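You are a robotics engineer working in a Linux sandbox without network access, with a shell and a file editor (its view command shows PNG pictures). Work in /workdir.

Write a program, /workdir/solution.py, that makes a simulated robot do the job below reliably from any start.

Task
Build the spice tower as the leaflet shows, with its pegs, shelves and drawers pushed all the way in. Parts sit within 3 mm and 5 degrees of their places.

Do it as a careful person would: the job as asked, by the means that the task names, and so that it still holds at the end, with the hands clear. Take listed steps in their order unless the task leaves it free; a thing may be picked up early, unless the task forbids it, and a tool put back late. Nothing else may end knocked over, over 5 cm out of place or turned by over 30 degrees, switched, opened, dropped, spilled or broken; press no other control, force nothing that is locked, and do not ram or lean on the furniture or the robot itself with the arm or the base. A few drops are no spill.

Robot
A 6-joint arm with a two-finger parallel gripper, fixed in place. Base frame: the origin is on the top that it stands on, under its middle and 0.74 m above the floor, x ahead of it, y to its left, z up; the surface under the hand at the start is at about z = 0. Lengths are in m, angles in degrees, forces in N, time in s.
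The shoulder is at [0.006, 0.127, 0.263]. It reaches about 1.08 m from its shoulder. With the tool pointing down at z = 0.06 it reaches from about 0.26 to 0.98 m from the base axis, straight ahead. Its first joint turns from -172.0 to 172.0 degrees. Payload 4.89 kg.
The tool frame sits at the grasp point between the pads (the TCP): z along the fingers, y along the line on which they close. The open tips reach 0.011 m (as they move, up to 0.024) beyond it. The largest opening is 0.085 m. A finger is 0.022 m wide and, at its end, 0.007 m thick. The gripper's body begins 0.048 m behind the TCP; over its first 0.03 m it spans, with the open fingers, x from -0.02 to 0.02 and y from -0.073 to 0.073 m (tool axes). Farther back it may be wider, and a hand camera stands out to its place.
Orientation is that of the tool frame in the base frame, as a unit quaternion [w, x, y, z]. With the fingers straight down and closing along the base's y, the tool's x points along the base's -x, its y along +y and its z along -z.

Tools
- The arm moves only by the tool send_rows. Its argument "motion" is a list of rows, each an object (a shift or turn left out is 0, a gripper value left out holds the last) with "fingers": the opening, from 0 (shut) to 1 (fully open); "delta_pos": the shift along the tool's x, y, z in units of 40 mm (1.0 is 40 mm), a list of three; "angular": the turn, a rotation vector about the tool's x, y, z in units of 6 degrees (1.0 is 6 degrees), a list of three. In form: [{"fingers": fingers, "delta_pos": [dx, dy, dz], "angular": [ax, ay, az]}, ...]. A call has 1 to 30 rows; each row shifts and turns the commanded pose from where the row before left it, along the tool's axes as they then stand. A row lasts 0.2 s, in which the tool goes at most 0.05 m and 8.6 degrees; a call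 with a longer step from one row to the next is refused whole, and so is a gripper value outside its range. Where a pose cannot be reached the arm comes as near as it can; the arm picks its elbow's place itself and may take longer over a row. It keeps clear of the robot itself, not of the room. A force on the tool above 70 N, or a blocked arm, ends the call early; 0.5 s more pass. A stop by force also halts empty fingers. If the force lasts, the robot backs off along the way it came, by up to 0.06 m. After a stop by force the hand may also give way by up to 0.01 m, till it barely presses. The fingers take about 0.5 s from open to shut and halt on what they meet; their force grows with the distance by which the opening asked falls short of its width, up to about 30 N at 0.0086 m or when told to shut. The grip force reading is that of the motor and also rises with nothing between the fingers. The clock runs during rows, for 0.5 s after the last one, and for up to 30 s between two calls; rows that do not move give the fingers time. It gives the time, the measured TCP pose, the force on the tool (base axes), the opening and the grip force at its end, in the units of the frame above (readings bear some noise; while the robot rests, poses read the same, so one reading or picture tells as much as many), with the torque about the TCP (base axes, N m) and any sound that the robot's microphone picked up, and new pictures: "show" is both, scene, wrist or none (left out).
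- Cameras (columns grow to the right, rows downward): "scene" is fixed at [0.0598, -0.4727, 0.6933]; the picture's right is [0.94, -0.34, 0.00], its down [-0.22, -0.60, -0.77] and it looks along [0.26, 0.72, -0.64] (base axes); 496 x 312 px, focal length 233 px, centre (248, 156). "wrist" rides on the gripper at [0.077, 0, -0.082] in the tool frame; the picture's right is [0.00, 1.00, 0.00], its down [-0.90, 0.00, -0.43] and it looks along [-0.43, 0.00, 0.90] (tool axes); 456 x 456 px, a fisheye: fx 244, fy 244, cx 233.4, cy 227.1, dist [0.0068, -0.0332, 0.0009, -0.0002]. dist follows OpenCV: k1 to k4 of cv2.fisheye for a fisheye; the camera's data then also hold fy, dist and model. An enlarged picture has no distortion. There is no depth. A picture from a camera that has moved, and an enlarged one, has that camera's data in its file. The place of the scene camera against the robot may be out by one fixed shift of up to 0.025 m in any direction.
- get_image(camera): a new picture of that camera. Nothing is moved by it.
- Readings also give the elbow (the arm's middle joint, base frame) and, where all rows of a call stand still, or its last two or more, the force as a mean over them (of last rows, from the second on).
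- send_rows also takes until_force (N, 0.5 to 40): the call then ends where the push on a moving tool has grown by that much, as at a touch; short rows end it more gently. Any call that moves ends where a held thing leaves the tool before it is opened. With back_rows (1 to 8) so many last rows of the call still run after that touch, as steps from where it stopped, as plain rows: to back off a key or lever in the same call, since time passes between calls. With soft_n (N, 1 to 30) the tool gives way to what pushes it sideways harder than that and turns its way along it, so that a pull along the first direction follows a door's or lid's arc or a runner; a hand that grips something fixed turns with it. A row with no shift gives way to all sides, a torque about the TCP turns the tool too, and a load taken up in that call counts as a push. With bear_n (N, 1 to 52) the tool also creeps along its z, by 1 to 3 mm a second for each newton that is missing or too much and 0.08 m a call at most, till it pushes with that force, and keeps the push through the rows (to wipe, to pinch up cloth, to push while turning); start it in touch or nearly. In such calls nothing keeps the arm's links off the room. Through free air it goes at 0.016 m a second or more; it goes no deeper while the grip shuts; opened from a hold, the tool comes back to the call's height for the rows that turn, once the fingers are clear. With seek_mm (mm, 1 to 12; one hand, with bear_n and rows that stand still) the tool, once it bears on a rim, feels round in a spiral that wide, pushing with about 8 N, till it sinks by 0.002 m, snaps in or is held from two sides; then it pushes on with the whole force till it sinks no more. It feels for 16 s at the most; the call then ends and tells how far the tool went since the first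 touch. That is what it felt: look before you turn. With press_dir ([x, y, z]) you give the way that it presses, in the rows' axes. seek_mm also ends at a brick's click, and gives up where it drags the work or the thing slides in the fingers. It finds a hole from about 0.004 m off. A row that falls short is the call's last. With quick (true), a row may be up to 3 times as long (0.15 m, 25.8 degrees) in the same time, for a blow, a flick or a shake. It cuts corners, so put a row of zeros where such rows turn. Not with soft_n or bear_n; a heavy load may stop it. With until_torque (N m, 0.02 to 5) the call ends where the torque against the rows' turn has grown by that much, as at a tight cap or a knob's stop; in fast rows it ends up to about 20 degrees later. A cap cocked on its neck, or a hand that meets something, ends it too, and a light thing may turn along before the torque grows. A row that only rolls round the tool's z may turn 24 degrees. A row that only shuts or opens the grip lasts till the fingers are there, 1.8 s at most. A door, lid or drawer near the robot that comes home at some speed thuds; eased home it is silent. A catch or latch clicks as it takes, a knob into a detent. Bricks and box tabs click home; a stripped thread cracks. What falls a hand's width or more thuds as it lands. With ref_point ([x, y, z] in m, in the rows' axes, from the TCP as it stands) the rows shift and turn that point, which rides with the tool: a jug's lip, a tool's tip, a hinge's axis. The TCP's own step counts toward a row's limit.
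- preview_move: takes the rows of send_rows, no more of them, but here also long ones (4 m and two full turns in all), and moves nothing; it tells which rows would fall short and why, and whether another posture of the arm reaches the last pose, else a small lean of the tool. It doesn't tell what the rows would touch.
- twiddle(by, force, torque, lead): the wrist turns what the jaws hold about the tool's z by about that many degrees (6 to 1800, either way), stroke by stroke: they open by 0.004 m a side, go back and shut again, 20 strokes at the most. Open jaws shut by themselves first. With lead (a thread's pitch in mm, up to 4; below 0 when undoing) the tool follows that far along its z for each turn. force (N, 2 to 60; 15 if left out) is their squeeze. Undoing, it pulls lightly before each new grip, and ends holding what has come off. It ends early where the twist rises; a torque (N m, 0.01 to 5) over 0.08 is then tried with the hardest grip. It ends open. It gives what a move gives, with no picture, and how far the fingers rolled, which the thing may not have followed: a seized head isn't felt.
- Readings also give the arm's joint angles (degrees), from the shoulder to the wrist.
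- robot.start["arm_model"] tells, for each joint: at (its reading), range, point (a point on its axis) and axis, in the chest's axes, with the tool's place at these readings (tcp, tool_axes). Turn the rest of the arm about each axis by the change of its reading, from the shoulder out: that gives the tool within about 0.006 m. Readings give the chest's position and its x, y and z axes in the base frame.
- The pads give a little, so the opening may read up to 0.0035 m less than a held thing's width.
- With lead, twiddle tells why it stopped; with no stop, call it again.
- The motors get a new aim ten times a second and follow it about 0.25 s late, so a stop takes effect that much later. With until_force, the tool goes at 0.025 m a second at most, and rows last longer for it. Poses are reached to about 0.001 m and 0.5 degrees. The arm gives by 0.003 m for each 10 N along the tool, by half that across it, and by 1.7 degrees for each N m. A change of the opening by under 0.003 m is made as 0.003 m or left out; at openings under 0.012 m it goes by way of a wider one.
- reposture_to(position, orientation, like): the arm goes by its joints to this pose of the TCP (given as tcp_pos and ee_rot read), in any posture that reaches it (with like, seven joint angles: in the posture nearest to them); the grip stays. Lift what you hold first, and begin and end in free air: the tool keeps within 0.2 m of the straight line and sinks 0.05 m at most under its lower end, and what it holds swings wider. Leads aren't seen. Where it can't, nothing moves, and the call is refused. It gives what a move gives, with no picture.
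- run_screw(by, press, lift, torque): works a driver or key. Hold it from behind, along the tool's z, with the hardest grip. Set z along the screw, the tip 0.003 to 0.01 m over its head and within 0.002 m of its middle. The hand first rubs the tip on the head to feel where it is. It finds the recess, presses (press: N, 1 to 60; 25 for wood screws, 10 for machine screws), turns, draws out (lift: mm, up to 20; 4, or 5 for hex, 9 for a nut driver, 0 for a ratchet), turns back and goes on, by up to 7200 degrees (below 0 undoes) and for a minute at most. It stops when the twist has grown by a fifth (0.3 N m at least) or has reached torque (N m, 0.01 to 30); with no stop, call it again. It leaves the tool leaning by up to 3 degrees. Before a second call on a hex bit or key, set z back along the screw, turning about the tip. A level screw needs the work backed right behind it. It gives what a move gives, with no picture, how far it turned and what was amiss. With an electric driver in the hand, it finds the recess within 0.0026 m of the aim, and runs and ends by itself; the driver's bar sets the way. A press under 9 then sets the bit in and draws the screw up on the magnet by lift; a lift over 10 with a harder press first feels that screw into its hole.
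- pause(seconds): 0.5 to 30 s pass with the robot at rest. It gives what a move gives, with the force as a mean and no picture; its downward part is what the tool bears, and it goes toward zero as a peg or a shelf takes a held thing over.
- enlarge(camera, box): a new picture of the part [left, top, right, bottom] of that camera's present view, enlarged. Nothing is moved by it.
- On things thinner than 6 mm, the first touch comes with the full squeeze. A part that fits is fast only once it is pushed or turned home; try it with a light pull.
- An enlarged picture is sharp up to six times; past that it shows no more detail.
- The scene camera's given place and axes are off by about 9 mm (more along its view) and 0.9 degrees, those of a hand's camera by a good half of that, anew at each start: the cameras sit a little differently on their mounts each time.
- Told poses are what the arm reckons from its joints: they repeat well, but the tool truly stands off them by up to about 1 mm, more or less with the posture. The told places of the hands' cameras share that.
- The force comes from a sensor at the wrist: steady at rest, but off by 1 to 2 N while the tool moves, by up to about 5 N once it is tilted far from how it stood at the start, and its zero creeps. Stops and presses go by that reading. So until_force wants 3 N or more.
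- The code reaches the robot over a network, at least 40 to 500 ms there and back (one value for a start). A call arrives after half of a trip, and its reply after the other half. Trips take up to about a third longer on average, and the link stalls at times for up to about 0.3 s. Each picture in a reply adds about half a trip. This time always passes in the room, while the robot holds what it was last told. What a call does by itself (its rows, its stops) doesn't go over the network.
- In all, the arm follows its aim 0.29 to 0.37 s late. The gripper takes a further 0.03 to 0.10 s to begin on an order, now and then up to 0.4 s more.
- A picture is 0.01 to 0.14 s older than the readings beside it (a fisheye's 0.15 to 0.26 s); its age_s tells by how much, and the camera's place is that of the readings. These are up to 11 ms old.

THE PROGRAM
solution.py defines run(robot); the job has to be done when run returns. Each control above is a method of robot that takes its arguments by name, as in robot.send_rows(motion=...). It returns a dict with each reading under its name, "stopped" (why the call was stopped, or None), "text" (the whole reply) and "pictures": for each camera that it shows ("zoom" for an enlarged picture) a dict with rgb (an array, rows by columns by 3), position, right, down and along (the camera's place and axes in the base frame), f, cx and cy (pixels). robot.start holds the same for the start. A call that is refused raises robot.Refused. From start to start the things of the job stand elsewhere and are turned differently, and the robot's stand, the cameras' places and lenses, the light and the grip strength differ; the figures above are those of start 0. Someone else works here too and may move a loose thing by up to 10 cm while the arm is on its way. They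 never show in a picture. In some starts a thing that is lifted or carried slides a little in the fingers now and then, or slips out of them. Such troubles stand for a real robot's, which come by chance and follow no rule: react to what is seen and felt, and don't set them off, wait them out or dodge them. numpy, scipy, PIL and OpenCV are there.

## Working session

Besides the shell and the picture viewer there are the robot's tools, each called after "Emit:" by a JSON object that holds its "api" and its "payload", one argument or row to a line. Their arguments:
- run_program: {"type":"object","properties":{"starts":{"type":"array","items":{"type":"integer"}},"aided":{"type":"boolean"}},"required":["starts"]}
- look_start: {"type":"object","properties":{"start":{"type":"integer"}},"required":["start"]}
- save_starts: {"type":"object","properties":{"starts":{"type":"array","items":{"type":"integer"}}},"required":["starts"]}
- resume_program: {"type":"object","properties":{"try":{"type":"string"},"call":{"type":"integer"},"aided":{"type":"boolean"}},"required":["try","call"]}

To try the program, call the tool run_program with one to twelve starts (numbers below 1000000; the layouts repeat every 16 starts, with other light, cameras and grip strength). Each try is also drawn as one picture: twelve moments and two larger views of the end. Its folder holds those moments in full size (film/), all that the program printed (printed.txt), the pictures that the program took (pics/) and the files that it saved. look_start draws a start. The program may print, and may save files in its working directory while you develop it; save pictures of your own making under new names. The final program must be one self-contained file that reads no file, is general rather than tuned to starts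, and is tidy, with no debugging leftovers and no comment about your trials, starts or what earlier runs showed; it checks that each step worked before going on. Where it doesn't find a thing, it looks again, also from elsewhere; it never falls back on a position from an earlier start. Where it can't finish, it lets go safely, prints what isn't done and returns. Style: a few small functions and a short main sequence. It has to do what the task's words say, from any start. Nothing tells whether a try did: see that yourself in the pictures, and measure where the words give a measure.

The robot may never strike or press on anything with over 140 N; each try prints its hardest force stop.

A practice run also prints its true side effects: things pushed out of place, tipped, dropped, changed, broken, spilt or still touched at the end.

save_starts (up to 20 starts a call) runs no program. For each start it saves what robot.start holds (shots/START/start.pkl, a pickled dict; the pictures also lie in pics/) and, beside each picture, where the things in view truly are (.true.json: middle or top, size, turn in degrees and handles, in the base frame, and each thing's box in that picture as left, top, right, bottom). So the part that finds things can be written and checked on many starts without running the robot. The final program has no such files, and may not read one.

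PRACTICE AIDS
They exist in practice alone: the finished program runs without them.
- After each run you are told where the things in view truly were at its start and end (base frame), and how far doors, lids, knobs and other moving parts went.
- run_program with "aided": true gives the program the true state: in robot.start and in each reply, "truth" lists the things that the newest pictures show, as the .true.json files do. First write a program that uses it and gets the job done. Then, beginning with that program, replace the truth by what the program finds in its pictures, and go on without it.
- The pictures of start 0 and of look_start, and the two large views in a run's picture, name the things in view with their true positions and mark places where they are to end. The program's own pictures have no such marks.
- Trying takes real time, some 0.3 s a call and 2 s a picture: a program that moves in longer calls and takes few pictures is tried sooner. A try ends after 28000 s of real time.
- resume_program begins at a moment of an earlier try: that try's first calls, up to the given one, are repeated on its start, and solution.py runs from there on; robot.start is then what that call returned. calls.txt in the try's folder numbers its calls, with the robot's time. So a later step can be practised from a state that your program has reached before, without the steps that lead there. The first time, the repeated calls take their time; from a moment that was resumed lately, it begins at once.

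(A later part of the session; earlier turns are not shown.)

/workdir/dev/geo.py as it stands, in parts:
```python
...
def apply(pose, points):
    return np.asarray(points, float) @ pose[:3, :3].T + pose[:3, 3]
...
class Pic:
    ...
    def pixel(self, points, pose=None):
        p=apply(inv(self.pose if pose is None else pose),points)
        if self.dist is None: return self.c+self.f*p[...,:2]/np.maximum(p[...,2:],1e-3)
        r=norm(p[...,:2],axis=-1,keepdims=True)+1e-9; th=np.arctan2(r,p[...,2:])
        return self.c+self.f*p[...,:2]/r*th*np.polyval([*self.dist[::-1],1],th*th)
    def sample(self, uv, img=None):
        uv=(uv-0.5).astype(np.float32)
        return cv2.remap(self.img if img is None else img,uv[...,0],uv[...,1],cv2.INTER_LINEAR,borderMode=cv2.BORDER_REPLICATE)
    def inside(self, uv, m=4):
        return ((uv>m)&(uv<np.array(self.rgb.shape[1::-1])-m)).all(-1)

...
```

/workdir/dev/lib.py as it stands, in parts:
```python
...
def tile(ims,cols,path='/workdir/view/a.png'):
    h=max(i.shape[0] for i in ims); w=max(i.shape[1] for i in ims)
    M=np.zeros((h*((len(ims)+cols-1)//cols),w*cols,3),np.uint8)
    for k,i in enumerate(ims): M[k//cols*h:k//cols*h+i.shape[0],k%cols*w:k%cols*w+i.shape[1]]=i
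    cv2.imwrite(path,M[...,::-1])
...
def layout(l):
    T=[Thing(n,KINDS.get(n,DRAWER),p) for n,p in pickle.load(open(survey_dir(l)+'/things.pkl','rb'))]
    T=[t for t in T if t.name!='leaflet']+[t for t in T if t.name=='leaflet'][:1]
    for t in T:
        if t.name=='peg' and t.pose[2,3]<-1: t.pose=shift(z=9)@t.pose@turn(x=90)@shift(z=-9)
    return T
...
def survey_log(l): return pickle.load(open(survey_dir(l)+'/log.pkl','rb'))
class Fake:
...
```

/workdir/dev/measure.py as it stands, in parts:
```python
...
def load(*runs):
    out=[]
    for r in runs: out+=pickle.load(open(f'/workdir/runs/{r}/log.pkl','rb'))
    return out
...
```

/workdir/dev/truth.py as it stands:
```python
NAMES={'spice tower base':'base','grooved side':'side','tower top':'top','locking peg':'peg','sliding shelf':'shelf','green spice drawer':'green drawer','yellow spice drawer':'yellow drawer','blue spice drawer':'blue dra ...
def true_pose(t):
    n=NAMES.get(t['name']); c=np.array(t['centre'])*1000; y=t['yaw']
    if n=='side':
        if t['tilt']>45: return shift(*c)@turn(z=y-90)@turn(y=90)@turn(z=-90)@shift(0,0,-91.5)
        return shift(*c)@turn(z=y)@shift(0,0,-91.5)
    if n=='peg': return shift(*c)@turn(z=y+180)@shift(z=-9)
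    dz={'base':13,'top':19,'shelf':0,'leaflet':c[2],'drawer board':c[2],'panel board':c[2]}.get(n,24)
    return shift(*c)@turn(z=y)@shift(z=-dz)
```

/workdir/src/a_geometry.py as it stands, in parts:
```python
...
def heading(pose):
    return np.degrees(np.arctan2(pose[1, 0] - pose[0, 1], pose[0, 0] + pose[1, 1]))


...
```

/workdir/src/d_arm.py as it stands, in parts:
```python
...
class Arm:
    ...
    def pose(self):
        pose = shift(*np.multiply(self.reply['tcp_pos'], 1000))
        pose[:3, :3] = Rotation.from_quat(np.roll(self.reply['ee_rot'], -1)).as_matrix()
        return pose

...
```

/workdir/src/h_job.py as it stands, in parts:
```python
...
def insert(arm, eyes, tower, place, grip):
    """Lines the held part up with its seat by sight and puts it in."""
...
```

```bash
cd /workdir; cat dev/geo.py dev/measure.py dev/x_collect.py; ls runs; ls runs/013_start4 | head -20
```

```text
import itertools
import cv2
import numpy as np
from numpy.linalg import inv, norm
from scipy.spatial import ConvexHull
from scipy.spatial.transform import Rotation
np.set_printoptions(precision=2,suppress=True,linewidth=170)

def shift(x=0.0, y=0.0, z=0.0):
    pose = np.eye(4); pose[:3, 3] = x, y, z
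    return pose
def step(vector):
    pose = shift(*vector[:3])
    pose[:3, :3] = cv2.Rodrigues(np.radians(np.array(vector[3:], float)))[0]
    return pose
def turn(x=0.0, y=0.0, z=0.0):
    return step([0, 0, 0, x, y, z])
def between(a, b):
    d = inv(a) @ b
    return np.r_[d[:3, 3], Rotation.from_matrix(d[:3, :3]).as_rotvec(degrees=True)]
def apply(pose, points):
    return np.asarray(points, float) @ pose[:3, :3].T + pose[:3, 3]
def box(*spans):
    return np.array(list(itertools.product(*[s if isinstance(s,(tuple,list)) else (-s, s) for s in spans])), float)
def hull(*parts): return np.vstack(parts)
def drum(r, z, n=16, r2=None):
    a = np.arange(n)*2*np.pi/n
    return np.vstack([np.c_[q*np.cos(a), q*np.sin(a), np.full(n,h)] for q,h in zip((r, r2 or r), z)])

class Shape:
    def __init__(self, pieces, spacing=3.0):
        self.pieces = pieces
        self.planes = [np.unique(ConvexHull(p).equations.round(6), axis=0) for p in pieces]
        ids=[]
        off=np.cumsum([0]+[len(p) for p in pieces]); self.V=np.vstack(pieces)
        for k,p in enumerate(pieces):
            h = ConvexHull(p)
            for i,(tri,nb) in enumerate(zip(h.simplices,h.neighbors)):
                for m,j in enumerate(nb):
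                    if j>i and h.equations[i,:3]@h.equations[j,:3]<0.9999:
                        a,b=np.delete(tri,m); n=max(1,int(round(norm(p[a]-p[b])/spacing)))
                        ids+=[(off[k]+a,off[k]+b,(t+.5)/n) for t in range(n)]
        ids=np.array(ids); a,b,t=ids[:,0].astype(int),ids[:,1].astype(int),ids[:,2:]
        P=self.V[a]*(1-t)+self.V[b]*t; D=self.V[b]-self.V[a]; D/=norm(D,axis=1)[:,None]
        u=np.cross(D,[0.27,0.53,0.8]); u/=norm(u,axis=1)[:,None]; v=np.cross(D,u)
        ang=np.arange(36)*np.pi/18+.01
        ring=P[:,None]+0.1*(np.cos(ang)[:,None]*u[:,None]+np.sin(ang)[:,None]*v[:,None])
        fill=np.any([(ring@q[:,:3].T+q[:,3]<1e-4).all(-1) for q in self.planes],axis=0).mean(1)
        keep=(abs(fill-.5)>.07)&(fill<.95)
        _,first=np.unique(P.round(1),axis=0,return_index=True); keep&=np.isin(np.arange(len(P)),first)
        self.a,self.b,self.t=a[keep],b[keep],t[keep]
        self.points,self.ways=P[keep],D[keep]
    def hides(self, points, eye, margin=0.1):
        hidden=np.zeros(len(points),bool)
        for q in self.planes:
            a=points@q[:,:3].T+q[:,3]+margin; d=(eye-points)@q[:,:3].T
            t=-a/np.where(abs(d)<1e-9,1e-9,d)
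            hidden|=np.where(d<0,t,0).max(1).clip(0)<np.where(d>=0,t,1).min(1).clip(max=1)
        return hidden

class Pic:
    def __init__(self, d, mount=np.eye(4)):
        self.rgb=d['rgb']; self.f=d['f']; self.c=np.array([d['cx'],d['cy']]); self.dist=d.get('dist')
        C=shift(*(1000*np.array(d['position'])))
        C[:3,:3]=Rotation.from_matrix(np.c_[d['right'],d['down'],d['along']]).as_matrix()
        self.told=C; self.pose=C@mount
        self.img=cv2.GaussianBlur(self.rgb.astype(np.float32),(0,0),0.7)
    def pixel(self, points, pose=None):
        p=apply(inv(self.pose if pose is None else pose),points)
        if self.dist is None: return self.c+self.f*p[...,:2]/np.maximum(p[...,2:],1e-3)
        r=norm(p[...,:2],axis=-1,keepdims=True)+1e-9; th=np.arctan2(r,p[...,2:])
        return self.c+self.f*p[...,:2]/r*th*np.polyval([*self.dist[::-1],1],th*th)
    def sample(self, uv, img=None):
        uv=(uv-0.5).astype(np.float32)
        return cv2.remap(self.img if img is None else img,uv[...,0],uv[...,1],cv2.INTER_LINEAR,borderMode=cv2.BORDER_REPLICATE)
    def inside(self, uv, m=4):
        return ((uv>m)&(uv<np.array(self.rgb.shape[1::-1])-m)).all(-1)

def match(pic, uv, n, reach):
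    k=np.arange(-int(reach)-2,int(reach)+3); tang=n[:,::-1]*[1,-1]
    prof=sum(pic.sample(uv[:,None]+k[:,None]*n[:,None]+s*tang[:,None]) for s in (-2,0,2))/3
    g=norm(prof[:,2:]-prof[:,:-2],axis=-1); k=k[2:-2]
    mid=g[:,1:-1]; peak=(mid>=g[:,2:])&(mid>=g[:,:-2])
    rel=mid/(prof[:,2:-2].mean(-1)+25)
    sc=peak*rel/(rel+0.15)*np.exp(-.5*(k/(reach*.6))**2)
    j=sc.argmax(1); i=np.arange(len(uv)); a,b,c=g[i,j],g[i,j+1],g[i,j+2]
    return k[j]+(0.5*(a-c)/np.minimum(a-2*b+c,-1e-6)).clip(-.5,.5), (rel[i,j]**2/(rel[i,j]**2+0.06**2))*(sc[i,j]>0)

def edges(pic, shape, pose):
    P=apply(pose,shape.points); uv=pic.pixel(P)
    t=pic.pixel(apply(pose,shape.points+shape.ways))-uv
    ok=pic.inside(uv)&~shape.hides(shape.points,apply(inv(pose),pic.pose[:3,3]))
    t/=norm(t,axis=1)[:,None]+1e-9
    return np.flatnonzero(ok),uv[ok],(t[:,::-1]*[1,-1])[ok]

def overlay(pic, items, sc=2):
    im=cv2.resize(pic.rgb,None,fx=sc,fy=sc,interpolation=cv2.INTER_CUBIC)
    im=(255*(im/255)**0.7).astype(np.uint8)
    for shape,pose in items:
        i,uv,n=edges(pic,shape,pose)
        for p in uv: cv2.circle(im,tuple((p*sc).astype(int)),1,(0,255,255),-1)
    return im
def tile(ims,cols,path):
    h=max(i.shape[0] for i in ims); w=max(i.shape[1] for i in ims)
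    M=np.zeros((h*((len(ims)+cols-1)//cols),w*cols,3),np.uint8)
    for k,i in enumerate(ims): M[k//cols*h:k//cols*h+i.shape[0],k%cols*w:k%cols*w+i.shape[1]]=i
    cv2.imwrite(path,M[...,::-1])
import sys,pickle; sys.path.insert(0,'/workdir/dev')
from geo import *
def base(p):
    X,Y,H,s0,s1,sy=[p[k] for k in 'X Y H s0 s1 sy'.split()]
    return [box(X,(-Y,-sy),(.7,H)),box(X,(sy,Y),(.7,H)),box(s0,sy,(.7,H)),box((s1,X),sy,(.7,H)),box((-X,-s1),sy,(.7,H)),box(s1,sy,(.7,5))]
def top(p):
    X,Y,H,s0,s1,sy=[p[k] for k in 'X Y H s0 s1 sy'.split()]
    return [box(X,(-Y,-sy),(0,H)),box(X,(sy,Y),(0,H)),box(s0,sy,(0,H)),box((s1,X),sy,(0,H)),box((-X,-s1),sy,(0,H)),
      drum(p['r0'],(H,p['k0'])),drum(p['r0'],(p['k0'],p['k1']),r2=p['r1']),drum(p['r1'],(p['k1'],p['k2'])),drum(p['r1'],(p['k2'],38),r2=p['r2'])]
def shelf(p):
    g=p.get
    return [box(g('X'),(-46,g('l')),g('h')),box(g('x'),(g('l'),g('c')),(g('z0'),g('z1'))),hull(box(g('x'),(g('c'),),(g('z0'),g('z1'))),box(g('x2'),(g('e'),),(g('z2'),g('z3'))))]
def drawer(p):
    g=p.get; x,xi,f,c,h,b=g('x'),g('xi'),g('f'),g('c'),g('h'),g('b')
    K=lambda *a,**k: apply(shift(0,0,g('kz'))@turn(x=-90),drum(*a,**k))
    return [box(g('X'),(g('f0'),f),(0,g('H'))),box((xi,x),(f,c),(b,h)),box((-x,-xi),(f,c),(b,h)),box(xi,(f,c),(b,4)),
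       hull(box(x,(c,),(b,h)),box(g('x2'),(g('e'),),(g('z2'),g('z3')))),K(g('r0'),(g('k1'),g('f0'))),K(g('r1'),(-54,g('k1')))]
def peg(p):
    g=p.get
    return [box((g('h0'),g('h1')),g('w'),(0,g('H'))),box((g('h1'),g('c')),g('y'),(g('z0'),g('z1'))),hull(box((g('c'),),g('y'),(g('z0'),g('z1'))),box((19,),g('y2'),(g('z2'),g('z3'))))]
def side(p):
    g=p.get; W,L,t=43,g('L'),6; gx=g('gx'); a,b,w=g('g1'),g('g2'),g('gw')
    ty,hy,h0,h1,c=g('ty'),g('hy'),g('h0'),g('h1'),g('c')
    return [box((-t,gx),W,(0,L)),box((gx,t),W,(0,a-w)),box((gx,t),W,(a+w,b-w)),box((gx,t),W,(b+w,L)),
      box(t,g('by'),(g('bc'),0)),hull(box(t,g('by'),(g('bc'),)),box(g('bx2'),g('by2'),(g('b'),))),
      box(t,ty,(L,h0)),box(t,(hy,ty),(h0,h1)),box(t,(-ty,-hy),(h0,h1)),box(t,ty,(h1,c)),hull(box(t,ty,(c,)),box(g('tx2'),g('ty2'),(g('e'),)))]
M={'base':(base,dict(X=62,Y=58,H=26,s0=27,s1=39.5,sy=25.5),[shift(415,-340,0)@turn(z=-5)]),
 'top':(top,dict(X=58,Y=52,H=8,s0=26.5,s1=39.5,sy=17,r0=6,r1=11,r2=7,k0=22,k1=26,k2=34),[shift(111,-481,8)@turn(z=6)]),
 'shelf':(shelf,dict(X=34,l=-40,h=4,x=30.5,c=42,z0=-3,z1=3,x2=29,e=46,z2=-1.5,z3=1.5),[shift(596,-336,24)@turn(z=-1)]),
 'drawer':(drawer,dict(X=34,f0=-37,f=-31,H=48,x=26.5,xi=23.5,c=50,h=46,b=0.1,x2=24.5,e=54,z2=2,z3=44,kz=16,r0=3.5,r1=7.5,k1=-47),[shift(560,-471,8)@turn(z=-1)]),
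 'peg':(peg,dict(h0=-19,h1=-5,w=7,H=18,c=12,y=5,z0=0.1,z1=10,y2=3.3,z2=1.5,z3=7),[shift(207,-508,8)@turn(z=97)]),
 'side':(side,dict(L=164,gx=2,g1=53,g2=110,gw=4.5,ty=16,hy=5.5,h0=172,h1=183,c=193,tx2=4,ty2=13,e=199,by=25,bc=-14,bx2=4,by2=23,b=-18),
    [shift(x,y,51)@turn(z=6)@turn(y=90)@turn(z=-90)@shift(0,0,-90.5) for x,y in ((143,-324),(149,-376))])}
def load(*runs):
    out=[]
    for r in runs: out+=pickle.load(open(f'/workdir/runs/{r}/log.pkl','rb'))
    return out
def solve(name,pics,dims,poses,E,freeE,freeD,reaches,vs=(0.6,0.1),ps=(3,3,.05,.01,.01,3),dsig=1.5):
    fn=M[name][0]; keys=list(dims); nD=len(keys); nV=len(pics); nP=len(poses)
    x=np.zeros(6+nD+6*nP+6*nV)
    sig=np.r_[np.array([5,5,5,.6,.6,.6])*(1 if freeE else 1e-4),[dsig if (freeD is True or k in freeD) else 1e-4 for k in keys],np.tile(ps,nP),np.tile([vs[0]]*3+[vs[1]]*3,nV)]
    def un(x):
        d={k:dims[k]+x[6+i] for i,k in enumerate(keys)}
        return E@step(x[:6]),d,[P@step(x[6+nD+6*i:][:6]) for i,P in enumerate(poses)],[step(x[6+nD+6*nP+6*i:][:6]) for i in range(nV)]
    for reach in reaches:
        e,d,Ps,Vs=un(x); S=Shape(fn(d),spacing=1 if name=='peg' else 2); obs=[]
        for j,(pic,V) in enumerate(zip(pics,Vs)):
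            pic.pose=pic.told@e@V
            for k,P in enumerate(Ps):
                i,uv,n=edges(pic,S,P)
                for k2,P2 in enumerate(Ps):
                    if k2!=k and len(i):
                        ok=~S.hides(apply(inv(P2)@P,S.points[i]),apply(inv(P2),pic.pose[:3,3])); i,uv,n=i[ok],uv[ok],n[ok]
                if not len(i): continue
                scale=pic.f/norm(P[:3,3]-pic.pose[:3,3])
                off,w=match(pic,uv,n,max(2,reach*scale)); obs.append((j,k,i,uv+off[:,None]*n,n,w,scale))
        def res(x):
            e,d,Ps,Vs=un(x); V=np.vstack(fn(d)); pts=V[S.a]*(1-S.t)+V[S.b]*S.t
            return np.concatenate([((pics[j].pixel(apply(Ps[k],pts[i]),pics[j].told@e@Vs[j])-uv)*n).sum(1)/s for j,k,i,uv,n,w,s in obs])
        r=res(x); J=np.array([(res(x+0.01*np.eye(len(x))[i])-r)/0.01 for i in range(len(x))]).T
        w0=np.concatenate([o[5] for o in obs]); dx=np.zeros(len(x))
        for it in range(5):
            w=w0/(1+((r+J@dx)/(reach*.3))**2)/(max(reach,1))**2
            H=J.T@(J*w[:,None])+np.diag(sig**-2.); dx=-np.linalg.solve(H,J.T@(w*r)+x/sig**2)
        x+=dx
    e,d,Ps,Vs=un(x); print(name,'median res',np.median(abs(r)).round(3),'E',between(np.eye(4),e)); sd=np.sqrt(np.diag(inv(H)))
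    print(' '.join(f'{k}={v:.2f}({sd[6+i]:.1f})' for i,(k,v) in enumerate(d.items()))); print([between(a,b) for a,b in zip(poses,Ps)])
    for pic,V in zip(pics,Vs): pic.pose=pic.told@e@V
    print('views',np.array([between(np.eye(4),V) for V in Vs]).std(0))
    return e,d,Ps
if __name__=='__main__':
    L=load('005_start5','006_start5')
    pics=[Pic(e['pic']) for e in L if e['tag']=='base' and 'dist' not in e['pic']]
    E,d,Ps=solve('base',pics,M['base'][1],M['base'][2],np.eye(4),True,(),[8,8,6,5,4,3,2])
    E,d,Ps=solve('base',pics,d,Ps,E,True,'X Y s0 s1 sy'.split(),[2,2,1.5,1,1,1])
    np.save('/workdir/dev/E5.npy',E)
    S=Shape(base(d)); tile([overlay(p,[(S,Ps[0])],1.3) for p in pics[4:]],3,'/workdir/view/a.png')
import pickle
LENS=shift(77,0,-81)@turn(y=-25.5)
def viewpoint(target,distance,yaw,slant):
    return shift(*target)@turn(z=yaw)@turn(y=-slant)@DOWN@shift(z=-distance)@turn(y=-10)@inv(LENS)
def run(robot):
    arm=Arm(robot); log=[]; seen={}
    KINDS={'base':BASE,'side':SIDE,'top':TOP,'peg':PEG,'shelf':SHELF,'leaflet':LEAFLET,'panel board':PANEL_BOARD,'drawer board':DRAWER_BOARD}
    def snap(tag,box=None):
        r=robot.get_image(camera='wrist') if box is None else robot.enlarge(camera='wrist',box=box)
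        log.append(dict(tag=tag,pic=r['pictures']['wrist' if box is None else 'zoom'],T=arm.pose,truth=r.get('truth'),w=arm.width))
        for t in r['truth']:
            n=NAMES.get(t['name'])
            if n and not any(x.name==n and norm(x.pose[:3,3]-true_pose(t)[:3,3])<20 for x in arm.things): arm.things.append(Thing(n,KINDS.get(n,DRAWER),true_pose(t)))
    arm.slide(shift(z=450-arm.aim[2,3])@arm.aim,200)
    for az in (15,-15,-45,-75):
        arm.travel(turn(z=az)@shift(640,0,450)@DOWN); snap('high')
    get=lambda n:[t for t in arm.things if t.name==n][-1]
    for n,k,part,dy,dyaw in (('panel board',PANEL_BOARD,'side',66,0),('drawer board',DRAWER_BOARD,'shelf',73,0)):
        ps=[t.pose for t in arm.things if t.name==part]
        mid=np.mean([apply(p,(0,0,91.5 if part=='side' else 0)) for p in ps],0); ax=ps[0][:3,2 if part=='side' else 0]
        arm.things=[t for t in arm.things if t.name!=n]+[Thing(n,k,shift(*mid[:2])@turn(z=np.degrees(np.arctan2(ax[1],ax[0])))@shift(0,-dy))]
    print([t.name for t in arm.things])
    def best(target,dist,slant,yaws):
        o=[viewpoint(target,dist,y,slant) for y in yaws]; o=[p for p in o if arm.clearance(p)>10]
        return min(o,key=lambda p:abs(joints_for(p)-joints_for(arm.aim)).sum()) if o else None
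    for n in ('panel board','drawer board','yellow drawer','base'):
        p=best(get(n).pose[:3,3],330,10,range(0,360,20))
        if p is None: print('no view',n); continue
        arm.travel(p); snap('mid '+n); snap('mid '+n,[110,60,356,306])
    b=get('base'); y0=heading(b.pose)
    for k,(d,s) in enumerate(((220,35),(180,10),(220,35),(260,35))):
        p=best(b.pose[:3,3]+[0,0,20],d,s,y0+90*k+np.array([-20,0,20]))
        if p is None: print('no view',k); continue
        arm.travel(p); h=int(244*90/d); snap('base',[233-h,185-h,233+h,185+h])
    pickle.dump(log,open('log.pkl','wb')); pickle.dump([(t.name,t.pose) for t in arm.things],open('things.pkl','wb'))
002_start1
003_start5
004_start5
005_start5
006_start5
007_start5
008_start5
009_start0
009_start1
010_start0
010_start1
010_start2
010_start3
011_start20
011_start21
011_start22
011_start23
011_start24
011_start25
011_start26
011_start27
011_start28
011_start29
011_start30
011_start31
012_start14
012_start4
013_start14
013_start4
calls.txt
film
film.png
log.pkl
pics
printed.txt
solution.py
```

```bash
cd /workdir; cat > dev/v1.py <<'E'
exec(open('/workdir/dev/lib.py').read())
L=survey_log(4)
print([(e['tag'],e['pic']['rgb'].shape[0]) for e in L])
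tile([e['pic']['rgb'] for e in L[:6]],3)
print({k:v for k,v in L[0]['pic'].items() if k!='rgb'})
print({k:v for k,v in L[5]['pic'].items() if k!='rgb'})
E
python3 dev/v1.py
```

```text
[('high', 456), ('high', 456), ('high', 456), ('high', 456), ('mid panel board', 456), ('mid panel board', 456), ('mid drawer board', 456), ('mid drawer board', 456), ('mid base', 456), ('mid base', 456), ('base', 456), ('base', 456), ('base', 456), ('base', 456)]
{'position': array([0.54, 0.14, 0.53]), 'right': array([-0.26,  0.97, -0.  ]), 'down': array([0.87, 0.23, 0.43]), 'along': array([ 0.42,  0.11, -0.9 ]), 'f': 244.0, 'cx': 233.4, 'cy': 227.1, 'fy': 244.0, 'dist': array([ 0.01, -0.03,  0.  , -0.  ]), 'model': 'fisheye', 'age_s': 0.187}
{'position': array([ 0.2 , -0.42,  0.32]), 'right': array([0.98, 0.17, 0.  ]), 'down': array([ 0.16, -0.92,  0.34]), 'along': array([ 0.06, -0.34, -0.94]), 'f': 330.1, 'cx': 228.8, 'cy': 321.8, 'age_s': 0.195}
```

View /workdir/view/a.png

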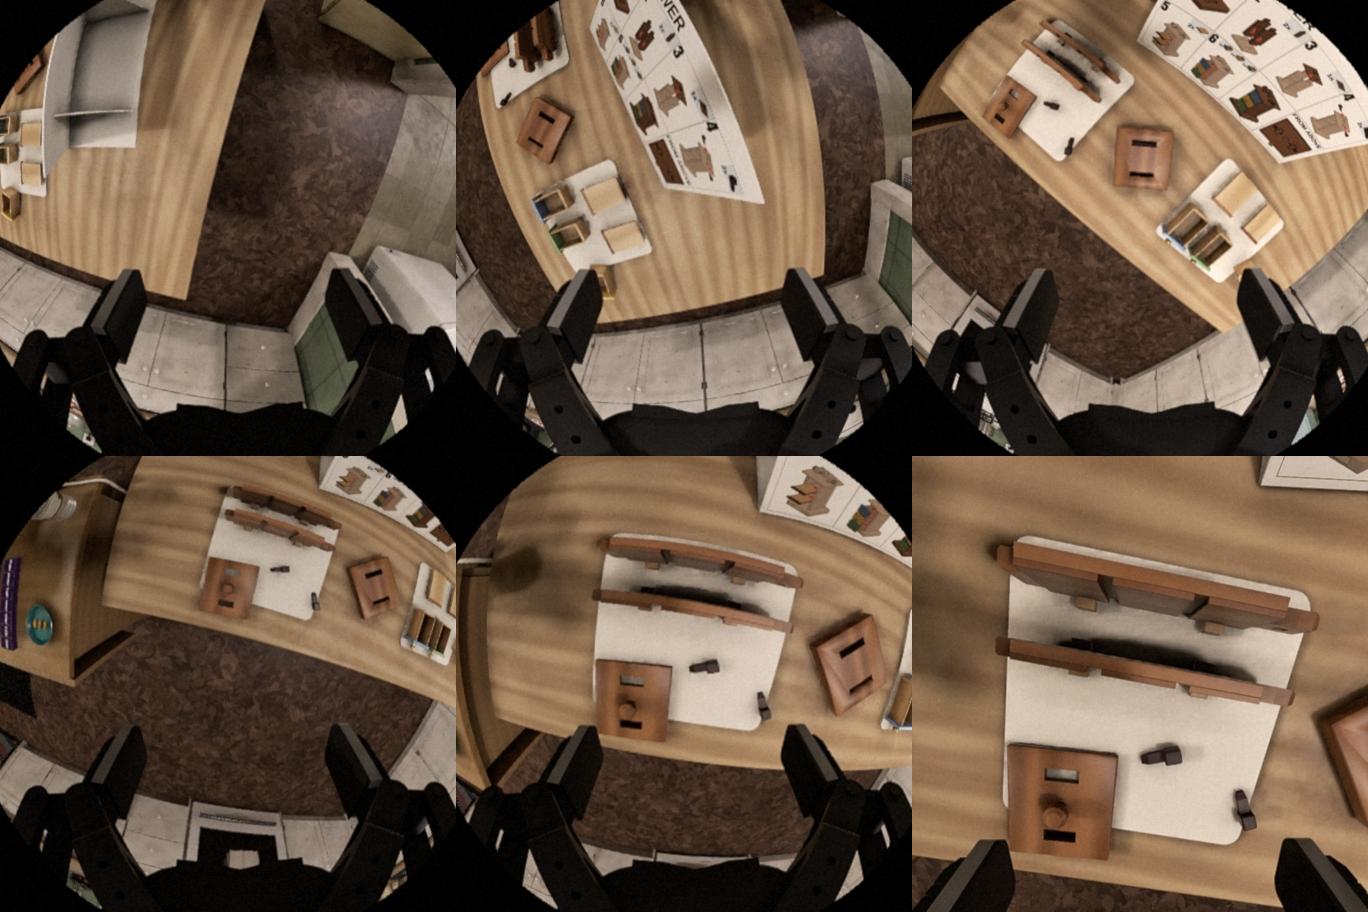

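```bash
cd /workdir; cat > dev/v1.py <<'E'
exec(open('/workdir/dev/lib.py').read())
L=pickle.load(open('runs/013_start4/log.pkl','rb'))
print([(i,e['tag']) for i,e in enumerate(L)])
E
python3 dev/v1.py
```

```text
[(0, 'confirm base'), (1, 'confirm base'), (2, 'hold base'), (3, 'confirm side'), (4, 'confirm side'), (5, 'tower'), (6, 'hold side'), (7, 'tower'), (8, 'hold side'), (9, 'in'), (10, 'after side'), (11, 'confirm side'), (12, 'confirm side'), (13, 'tower'), (14, 'hold side'), (15, 'tower'), (16, 'hold side'), (17, 'in'), (18, 'after side'), (19, 'confirm top'), (20, 'confirm top'), (21, 'tower'), (22, 'hold top'), (23, 'tower'), (24, 'hold top'), (25, 'in'), (26, 'after top'), (27, 'confirm peg'), (28, 'confirm peg'), (29, 'tower'), (30, 'hold peg'), (31, 'tower'), (32, 'hold peg'), (33, 'in'), (34, 'after peg'), (35, 'confirm peg'), (36, 'confirm peg'), (37, 'tower'), (38, 'hold peg'), (39, 'tower'), (40, 'hold peg'), (41, 'in'), (42, 'after peg'), (43, 'confirm shelf'), (44, 'confirm shelf'), (45, 'tower'), (46, 'hold shelf'), (47, 'tower'), (48, 'hold shelf'), (49, 'in'), (50, 'prepush'), (51, 'pushed'), (52, 'after shelf'), (53, 'confirm shelf'), (54, 'confirm shelf'), (55, 'tower'), (56, 'hold shelf'), (57, 'tower'), (58, 'hold shelf'), (59, 'in'), (60, 'prepush'), (61, 'pushed'), (62, 'after shelf'), (63, 'confirm green drawer'), (64, 'confirm green drawer'), (65, 'hold green drawer'), (66, 'confirm green drawer'), (67, 'confirm green drawer'), (68, 'confirm green drawer'), (69, 'confirm green drawer'), (70, 'tower'), (71, 'hold green drawer'), (72, 'tower'), (73, 'hold green drawer'), (74, 'in'), (75, 'prepush'), (76, 'pushed'), (77, 'after green drawer'), (78, 'confirm yellow drawer'), (79, 'confirm yellow drawer'), (80, 'hold yellow drawer'), (81, 'confirm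 yellow drawer'), (82, 'confirm yellow drawer'), (83, 'confirm yellow drawer'), (84, 'confirm yellow drawer'), (85, 'tower'), (86, 'hold yellow drawer'), (87, 'tower'), (88, 'hold yellow drawer'), (89, 'in'), (90, 'prepush'), (91, 'pushed'), (92, 'after yellow drawer'), (93, 'confirm blue drawer'), (94, 'confirm blue drawer'), (95, 'tower'), (96, 'hold blue drawer'), (97, 'tower'), (98, 'hold blue drawer'), (99, 'in'), (100, 'prepush'), (101, 'pushed'), (102, 'after blue drawer')]
```

```bash
cd /workdir; cat > dev/v1.py <<'E'
exec(open('/workdir/dev/lib.py').read())
L=pickle.load(open('runs/013_start4/log.pkl','rb'))
idx=[int(a) for a in sys.argv[2:]]
tile([cv2.resize(L[i]['pic']['rgb'],None,fx=.8,fy=.8,interpolation=cv2.INTER_AREA) for i in idx],int(sys.argv[1]))
E
python3 dev/v1.py 4 4 7 8 16 23 24 31 32 47 48 72 73
```

```text
(no output)
```

View /workdir/view/a.png

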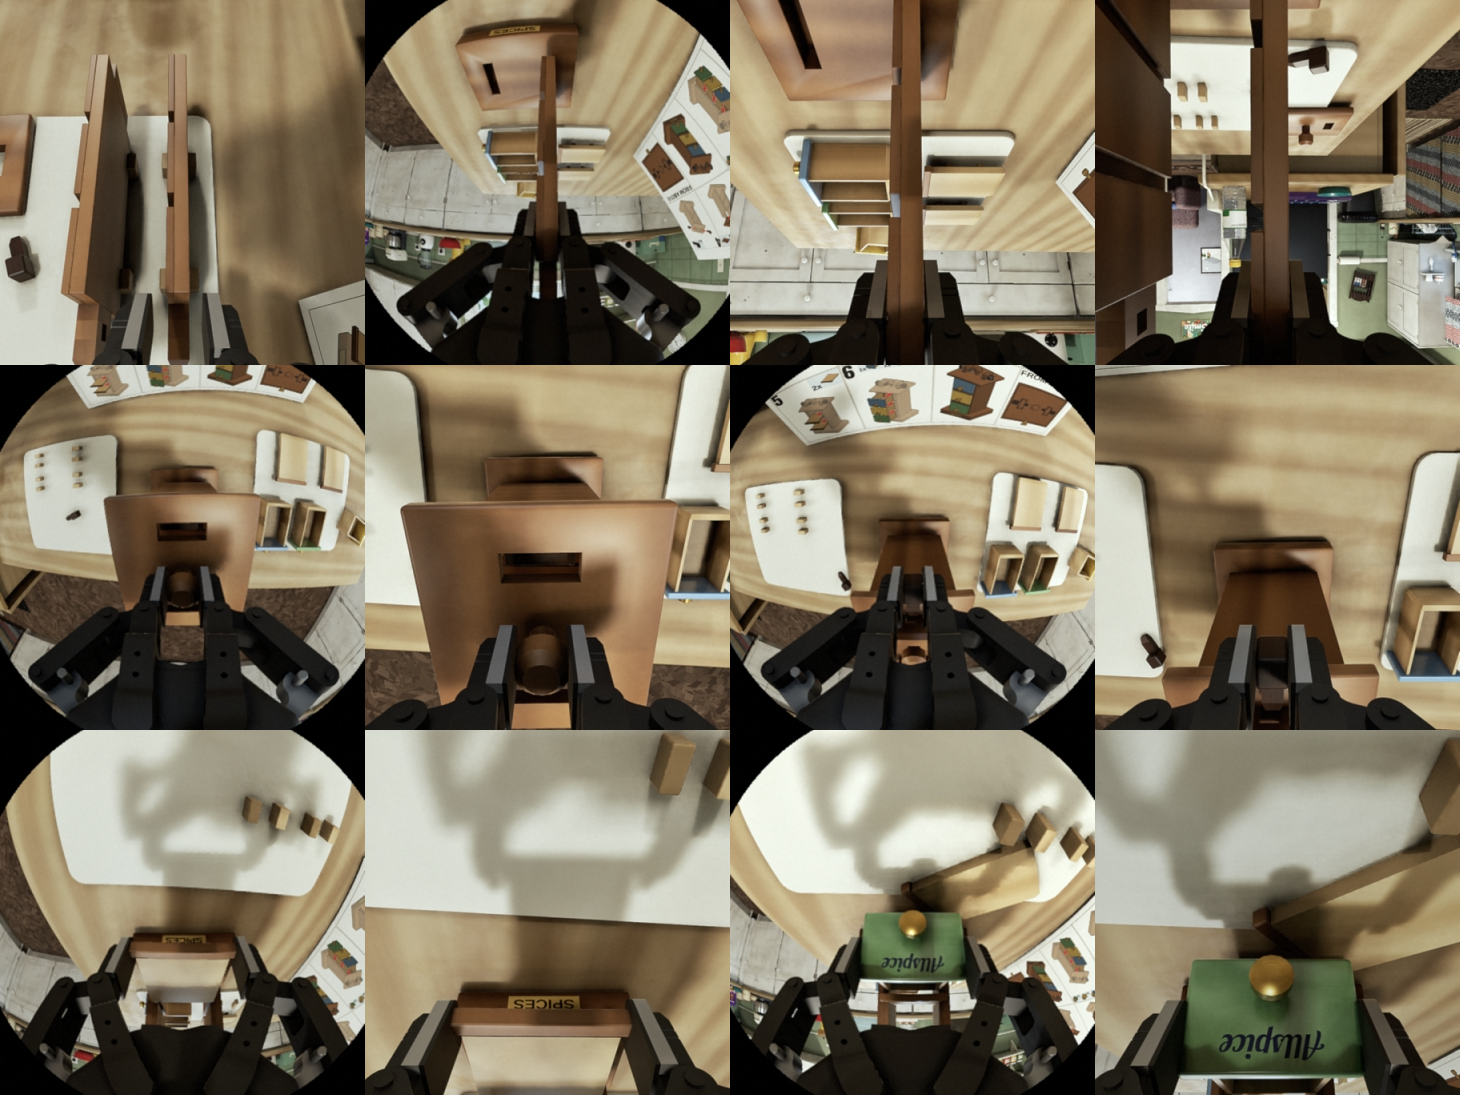

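```bash
cd /workdir; cat > dev/v2.py <<'E'
exec(open('/workdir/dev/lib.py').read())
ims=[]
for l in range(16):
    L=survey_log(l); T=layout(l)
    e=[e for e in L if e['tag']=='mid drawer board']
    ims.append(cv2.resize(e[0]['pic']['rgb'][:340],None,fx=.75,fy=.75,interpolation=cv2.INTER_AREA))
    g={t.name:t for t in T}
    print(l,[(n[:5],*g[n].pose[:3,3].round().astype(int).tolist(),round(heading(g[n].pose))) for n in ('panel board','base','drawer board','yellow drawer','leaflet') if n in g],(np.array(Fake(l).start['tcp_pos'])*1000).round())
tile(ims,4)
E
python3 dev/v2.py
```

```text
0 [('panel', 494, -187, 0, 38), ('base', 617, 32, 0, -81), ('drawe', 845, 174, 0, 44), ('yello', 962, 284, 5, -72), ('leafl', 478, 220, 0, 54)] [500. 331. 327.]
1 [('panel', 430, -743, 0, 93), ('base', 386, -520, 0, -76), ('drawe', 428, -254, 0, 92), ('yello', 494, -100, 4, 98), ('leafl', 131, -569, 0, 100)] [549. -93. 314.]
2 [('panel', 210, -480, 0, 0), ('base', 467, -460, 0, 164), ('drawe', 726, -480, 0, -13), ('yello', 856, -585, 5, 25), ('leafl', 507, -184, 0, -6)] [ 518. -254.  314.]
3 [('panel', 210, -480, 0, 0), ('base', 457, -447, 0, 106), ('drawe', 713, -473, 0, -6), ('yello', 856, -589, 4, -29), ('leafl', 465, -181, 0, 5)] [442. -82. 303.]
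4 [('panel', 210, -480, 0, 0), ('base', 461, -468, 0, 130), ('drawe', 717, -444, 0, 3), ('yello', 885, -484, 4, 77), ('leafl', 464, -171, 0, 8)] [  90. -501.  349.]
5 [('panel', 153, -416, 0, 6), ('base', 415, -339, 0, -5), ('drawe', 651, -410, 0, -1), ('yello', 777, -505, 7, -25), ('leafl', 404, -126, 0, 2)] [743. -31. 155.]
6 [('panel', 201, -470, 0, -2), ('base', 431, -446, 0, -132), ('drawe', 710, -480, 0, 0), ('yello', 879, -487, 0, 179), ('leafl', 444, -176, 0, 7)] [ 120. -471.  326.]
7 [('panel', 198, -466, 0, -4), ('base', 449, -404, 0, 167), ('drawe', 722, -462, 0, -8), ('yello', 801, -589, 8, 157), ('leafl', 464, -184, 0, -8)] [ 126. -535.  258.]
8 [('panel', 110, -480, 0, 0), ('base', 360, -477, 0, -173), ('drawe', 604, -447, 0, 2), ('yello', 744, -524, 6, -2), ('leafl', 379, -171, 0, -6)] [ 628. -119.  321.]
9 [('panel', 480, -690, 0, 90), ('base', 386, -461, 0, 81), ('drawe', 455, -202, 0, 92), ('yello', 499, -17, 0, -88), ('leafl', 175, -486, 0, 84)] [627.  35. 254.]
10 [('panel', 420, -740, 0, 92), ('base', 439, -489, 0, -24), ('drawe', 430, -240, 0, 90), ('yello', 545, -70, 4, 31), ('leafl', 134, -515, 0, 104)] [ 161. -475.  350.]
11 [('panel', 102, -419, 0, -1), ('base', 375, -437, 0, -158), ('drawe', 629, -389, 0, -10), ('yello', 753, -482, 6, 96), ('leafl', 383, -125, 0, 2)] [ 489. -406.  271.]
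12 [('panel', 104, -427, 0, 2), ('base', 353, -356, 0, 44), ('drawe', 608, -397, 0, -7), ('yello', 765, -446, 4, -31), ('leafl', 391, -125, 0, -5)] [607. 262. 353.]
13 [('panel', 210, -430, 0, 0), ('base', 452, -362, 0, -118), ('drawe', 703, -405, 0, -3), ('yello', 852, -343, 5, 180), ('leafl', 499, -134, 0, 0)] [ 564. -227.  269.]
14 [('panel', 160, -480, 0, 0), ('base', 421, -412, 0, 63), ('drawe', 680, -456, 0, -6), ('yello', 785, -536, 8, -97), ('leafl', 424, -182, 0, -6)] [511. -10. 310.]
15 [('panel', 213, -477, 0, -1), ('base', 461, -367, 0, -73), ('drawe', 703, -439, 0, 10), ('yello', 825, -494, 8, 111), ('leafl', 460, -180, 0, 0)] [ 187. -436.  279.]
```

View /workdir/view/a.png

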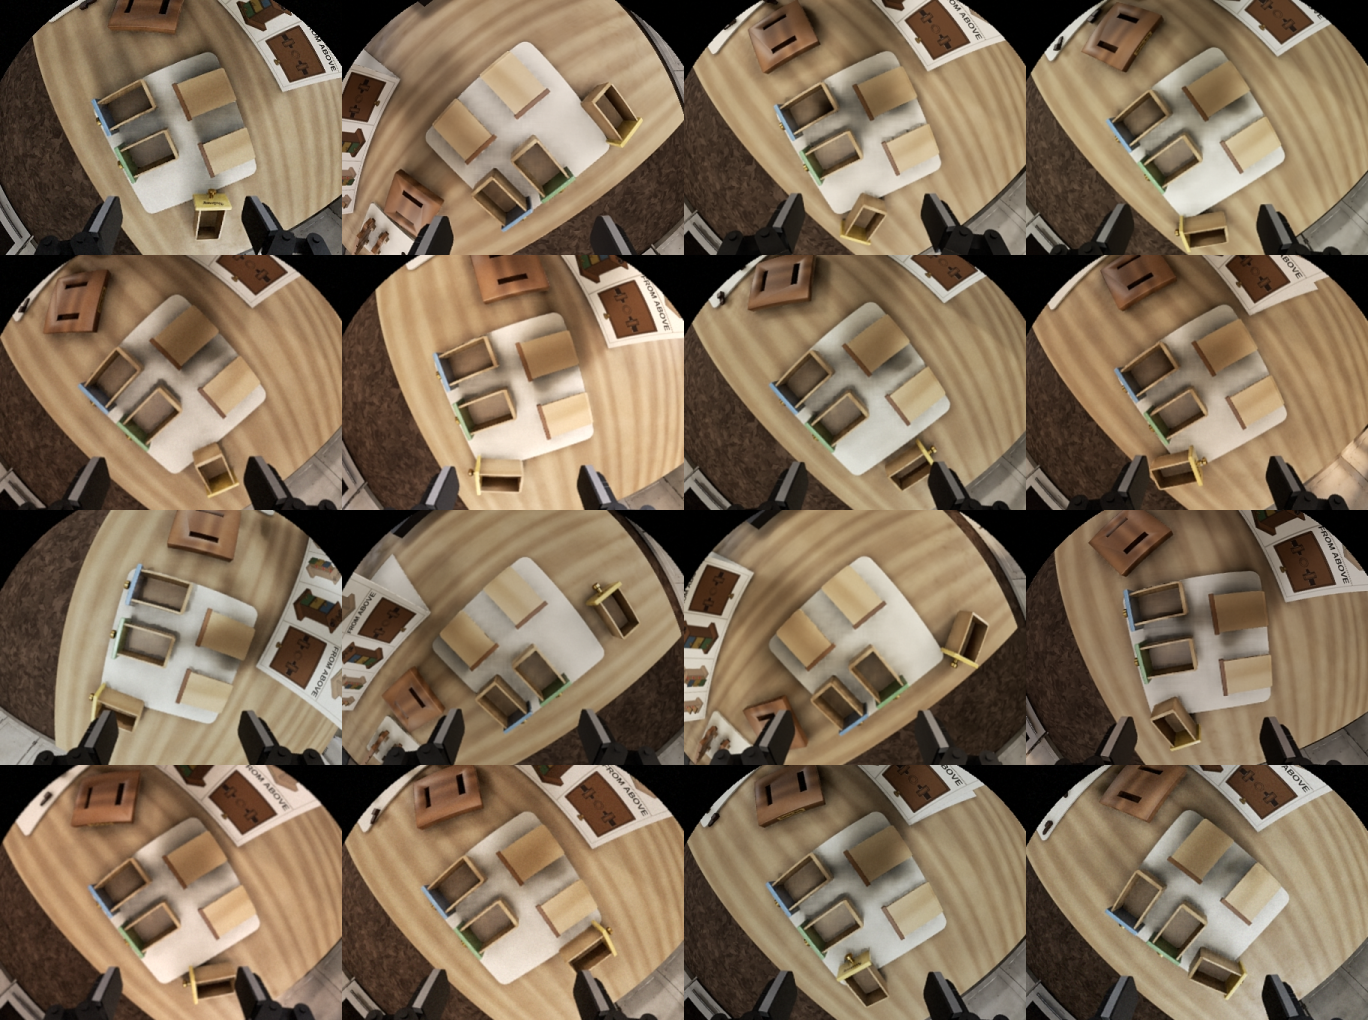

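```bash
cd /workdir
cat > dev/v3.py <<'E'
exec(open('/workdir/dev/lib.py').read())
sys.path.insert(0,'/workdir/dev')
import geo
rows={}
for l in range(16):
    L=survey_log(l); T=layout(l); g={t.name:t for t in T}
    def col(tag,pose,pts,zoom=True):
        e=[e for e in L if e['tag']==tag][int(zoom)]; p=geo.Pic(e['pic'])
        uv=p.pixel(apply(pose,pts)); ok=p.inside(uv)
        if not ok.any(): return np.full(3,np.nan)
        return np.median(p.sample(uv[ok][None])[0],0)
    grid=lambda xs,ys,z:np.array([(x,y,z) for x in xs for y in ys])
    d={}
    d['white']=col('mid drawer board',g['drawer board'].pose,grid(np.linspace(40,110,8),np.linspace(-40,10,5),8))
    d['table']=col('mid drawer board',g['drawer board'].pose,grid(np.linspace(-100,100,18),np.linspace(135,170,5),0))
    d['base']=col('mid base',g['base'].pose,grid(np.linspace(-55,55,8),np.linspace(-50,50,8),26))
    d['top']=col('mid panel board',g['top'].pose,grid(np.linspace(-50,50,8),np.linspace(-45,45,8),9))
    d['shelf']=col('mid drawer board',g['shelf'].pose,grid(np.linspace(-20,20,8),np.linspace(-25,35,8),4))
    for k,v in d.items(): rows.setdefault(k,[]).append(v)
    hi=np.vstack([e['pic']['rgb'][40:270,100:360].reshape(-1,3) for e in L[:3]]).astype(float)
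    print(l,*[f'{k} {v.round()}' for k,v in d.items()])
for k,v in rows.items():
    v=np.log(np.array(v)); w=np.log(np.array(rows['white']))
    for nm,x in (('abs',v),('rel',v-w)):
        f=np.c_[x.mean(1),x[:,0]-x[:,1],x[:,1]-x[:,2]]; print(k,nm,np.nanmean(f,0),np.nanstd(f,0))
E
python3 dev/v3.py
```

```text
0 white [206. 200. 188.] table [149. 125.  96.] base [122.  89.  65.] top [103.  74.  50.] shelf [196. 173. 135.]
1 white [189. 179. 167.] table [117.  94.  72.] base [124.  84.  59.] top [132.  89.  61.] shelf [179. 152. 118.]
2 white [201. 193. 179.] table [155. 129.  95.] base [128.  92.  65.] top [118.  82.  56.] shelf [192. 169. 131.]
3 white [194. 191. 178.] table [142. 119.  87.] base [122.  92.  64.] top [106.  75.  48.] shelf [178. 156. 116.]
4 white [186. 170. 156.] table [133. 102.  73.] base [128.  86.  59.] top [122.  79.  51.] shelf [173. 141. 104.]Traceback (most recent call last):
  File "/workdir/dev/v3.py", line 17, in <module>
    d['top']=col('mid panel board',g['top'].pose,grid(np.linspace(-50,50,8),np.linspace(-45,45,8),9))
             ~~~^^^^^^^^^^^^^^^^^^^^^^^^^^^^^^^^^^^^^^^^^^^^^^^^^^^^^^^^^^^^^^^^^^^^^^^^^^^^^^^^^^^^^
  File "/workdir/dev/v3.py", line 8, in col
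    e=[e for e in L if e['tag']==tag][int(zoom)]; p=geo.Pic(e['pic'])
      ~~~~~~~~~~~~~~~~~~~~~~~~~~~~~~~^^^^^^^^^^^
IndexError: list index out of range
```

```bash
cd /workdir; cat > dev/v4.py <<'E'
exec(open('/workdir/dev/lib.py').read())
L=pickle.load(open('runs/013_start4/log.pkl','rb')); L2=pickle.load(open('runs/013_start14/log.pkl','rb'))
pics=[survey_log(9)[5]['pic'],survey_log(5)[2]['pic'],L[28]['pic'],L[47]['pic'],L[32]['pic'],L[8]['pic']]
ims=[]
for p in pics:
    t=cv2.GaussianBlur(np.log(p['rgb'].astype(np.float32)+25),(0,0),0.8)
    gx,gy=[cv2.Sobel(t,cv2.CV_32F,a,b,scale=1/8) for a,b in ((1,0),(0,1))]
    noise=np.median(norm(np.dstack([gx,gy]),axis=2)); print(round(noise,4))
    e=cv2.Canny((gx*1e4).astype(np.int16),(gy*1e4).astype(np.int16),150,300,L2gradient=True)
    im=(255*(p['rgb']/255)**.7).astype(np.uint8); im[e>0]=(0,255,255); ims.append(im)
tile(ims,3)
E
python3 dev/v4.py
```

```text
0.019
0.0362
0.0073
0.0194
0.0163
0.0202
```

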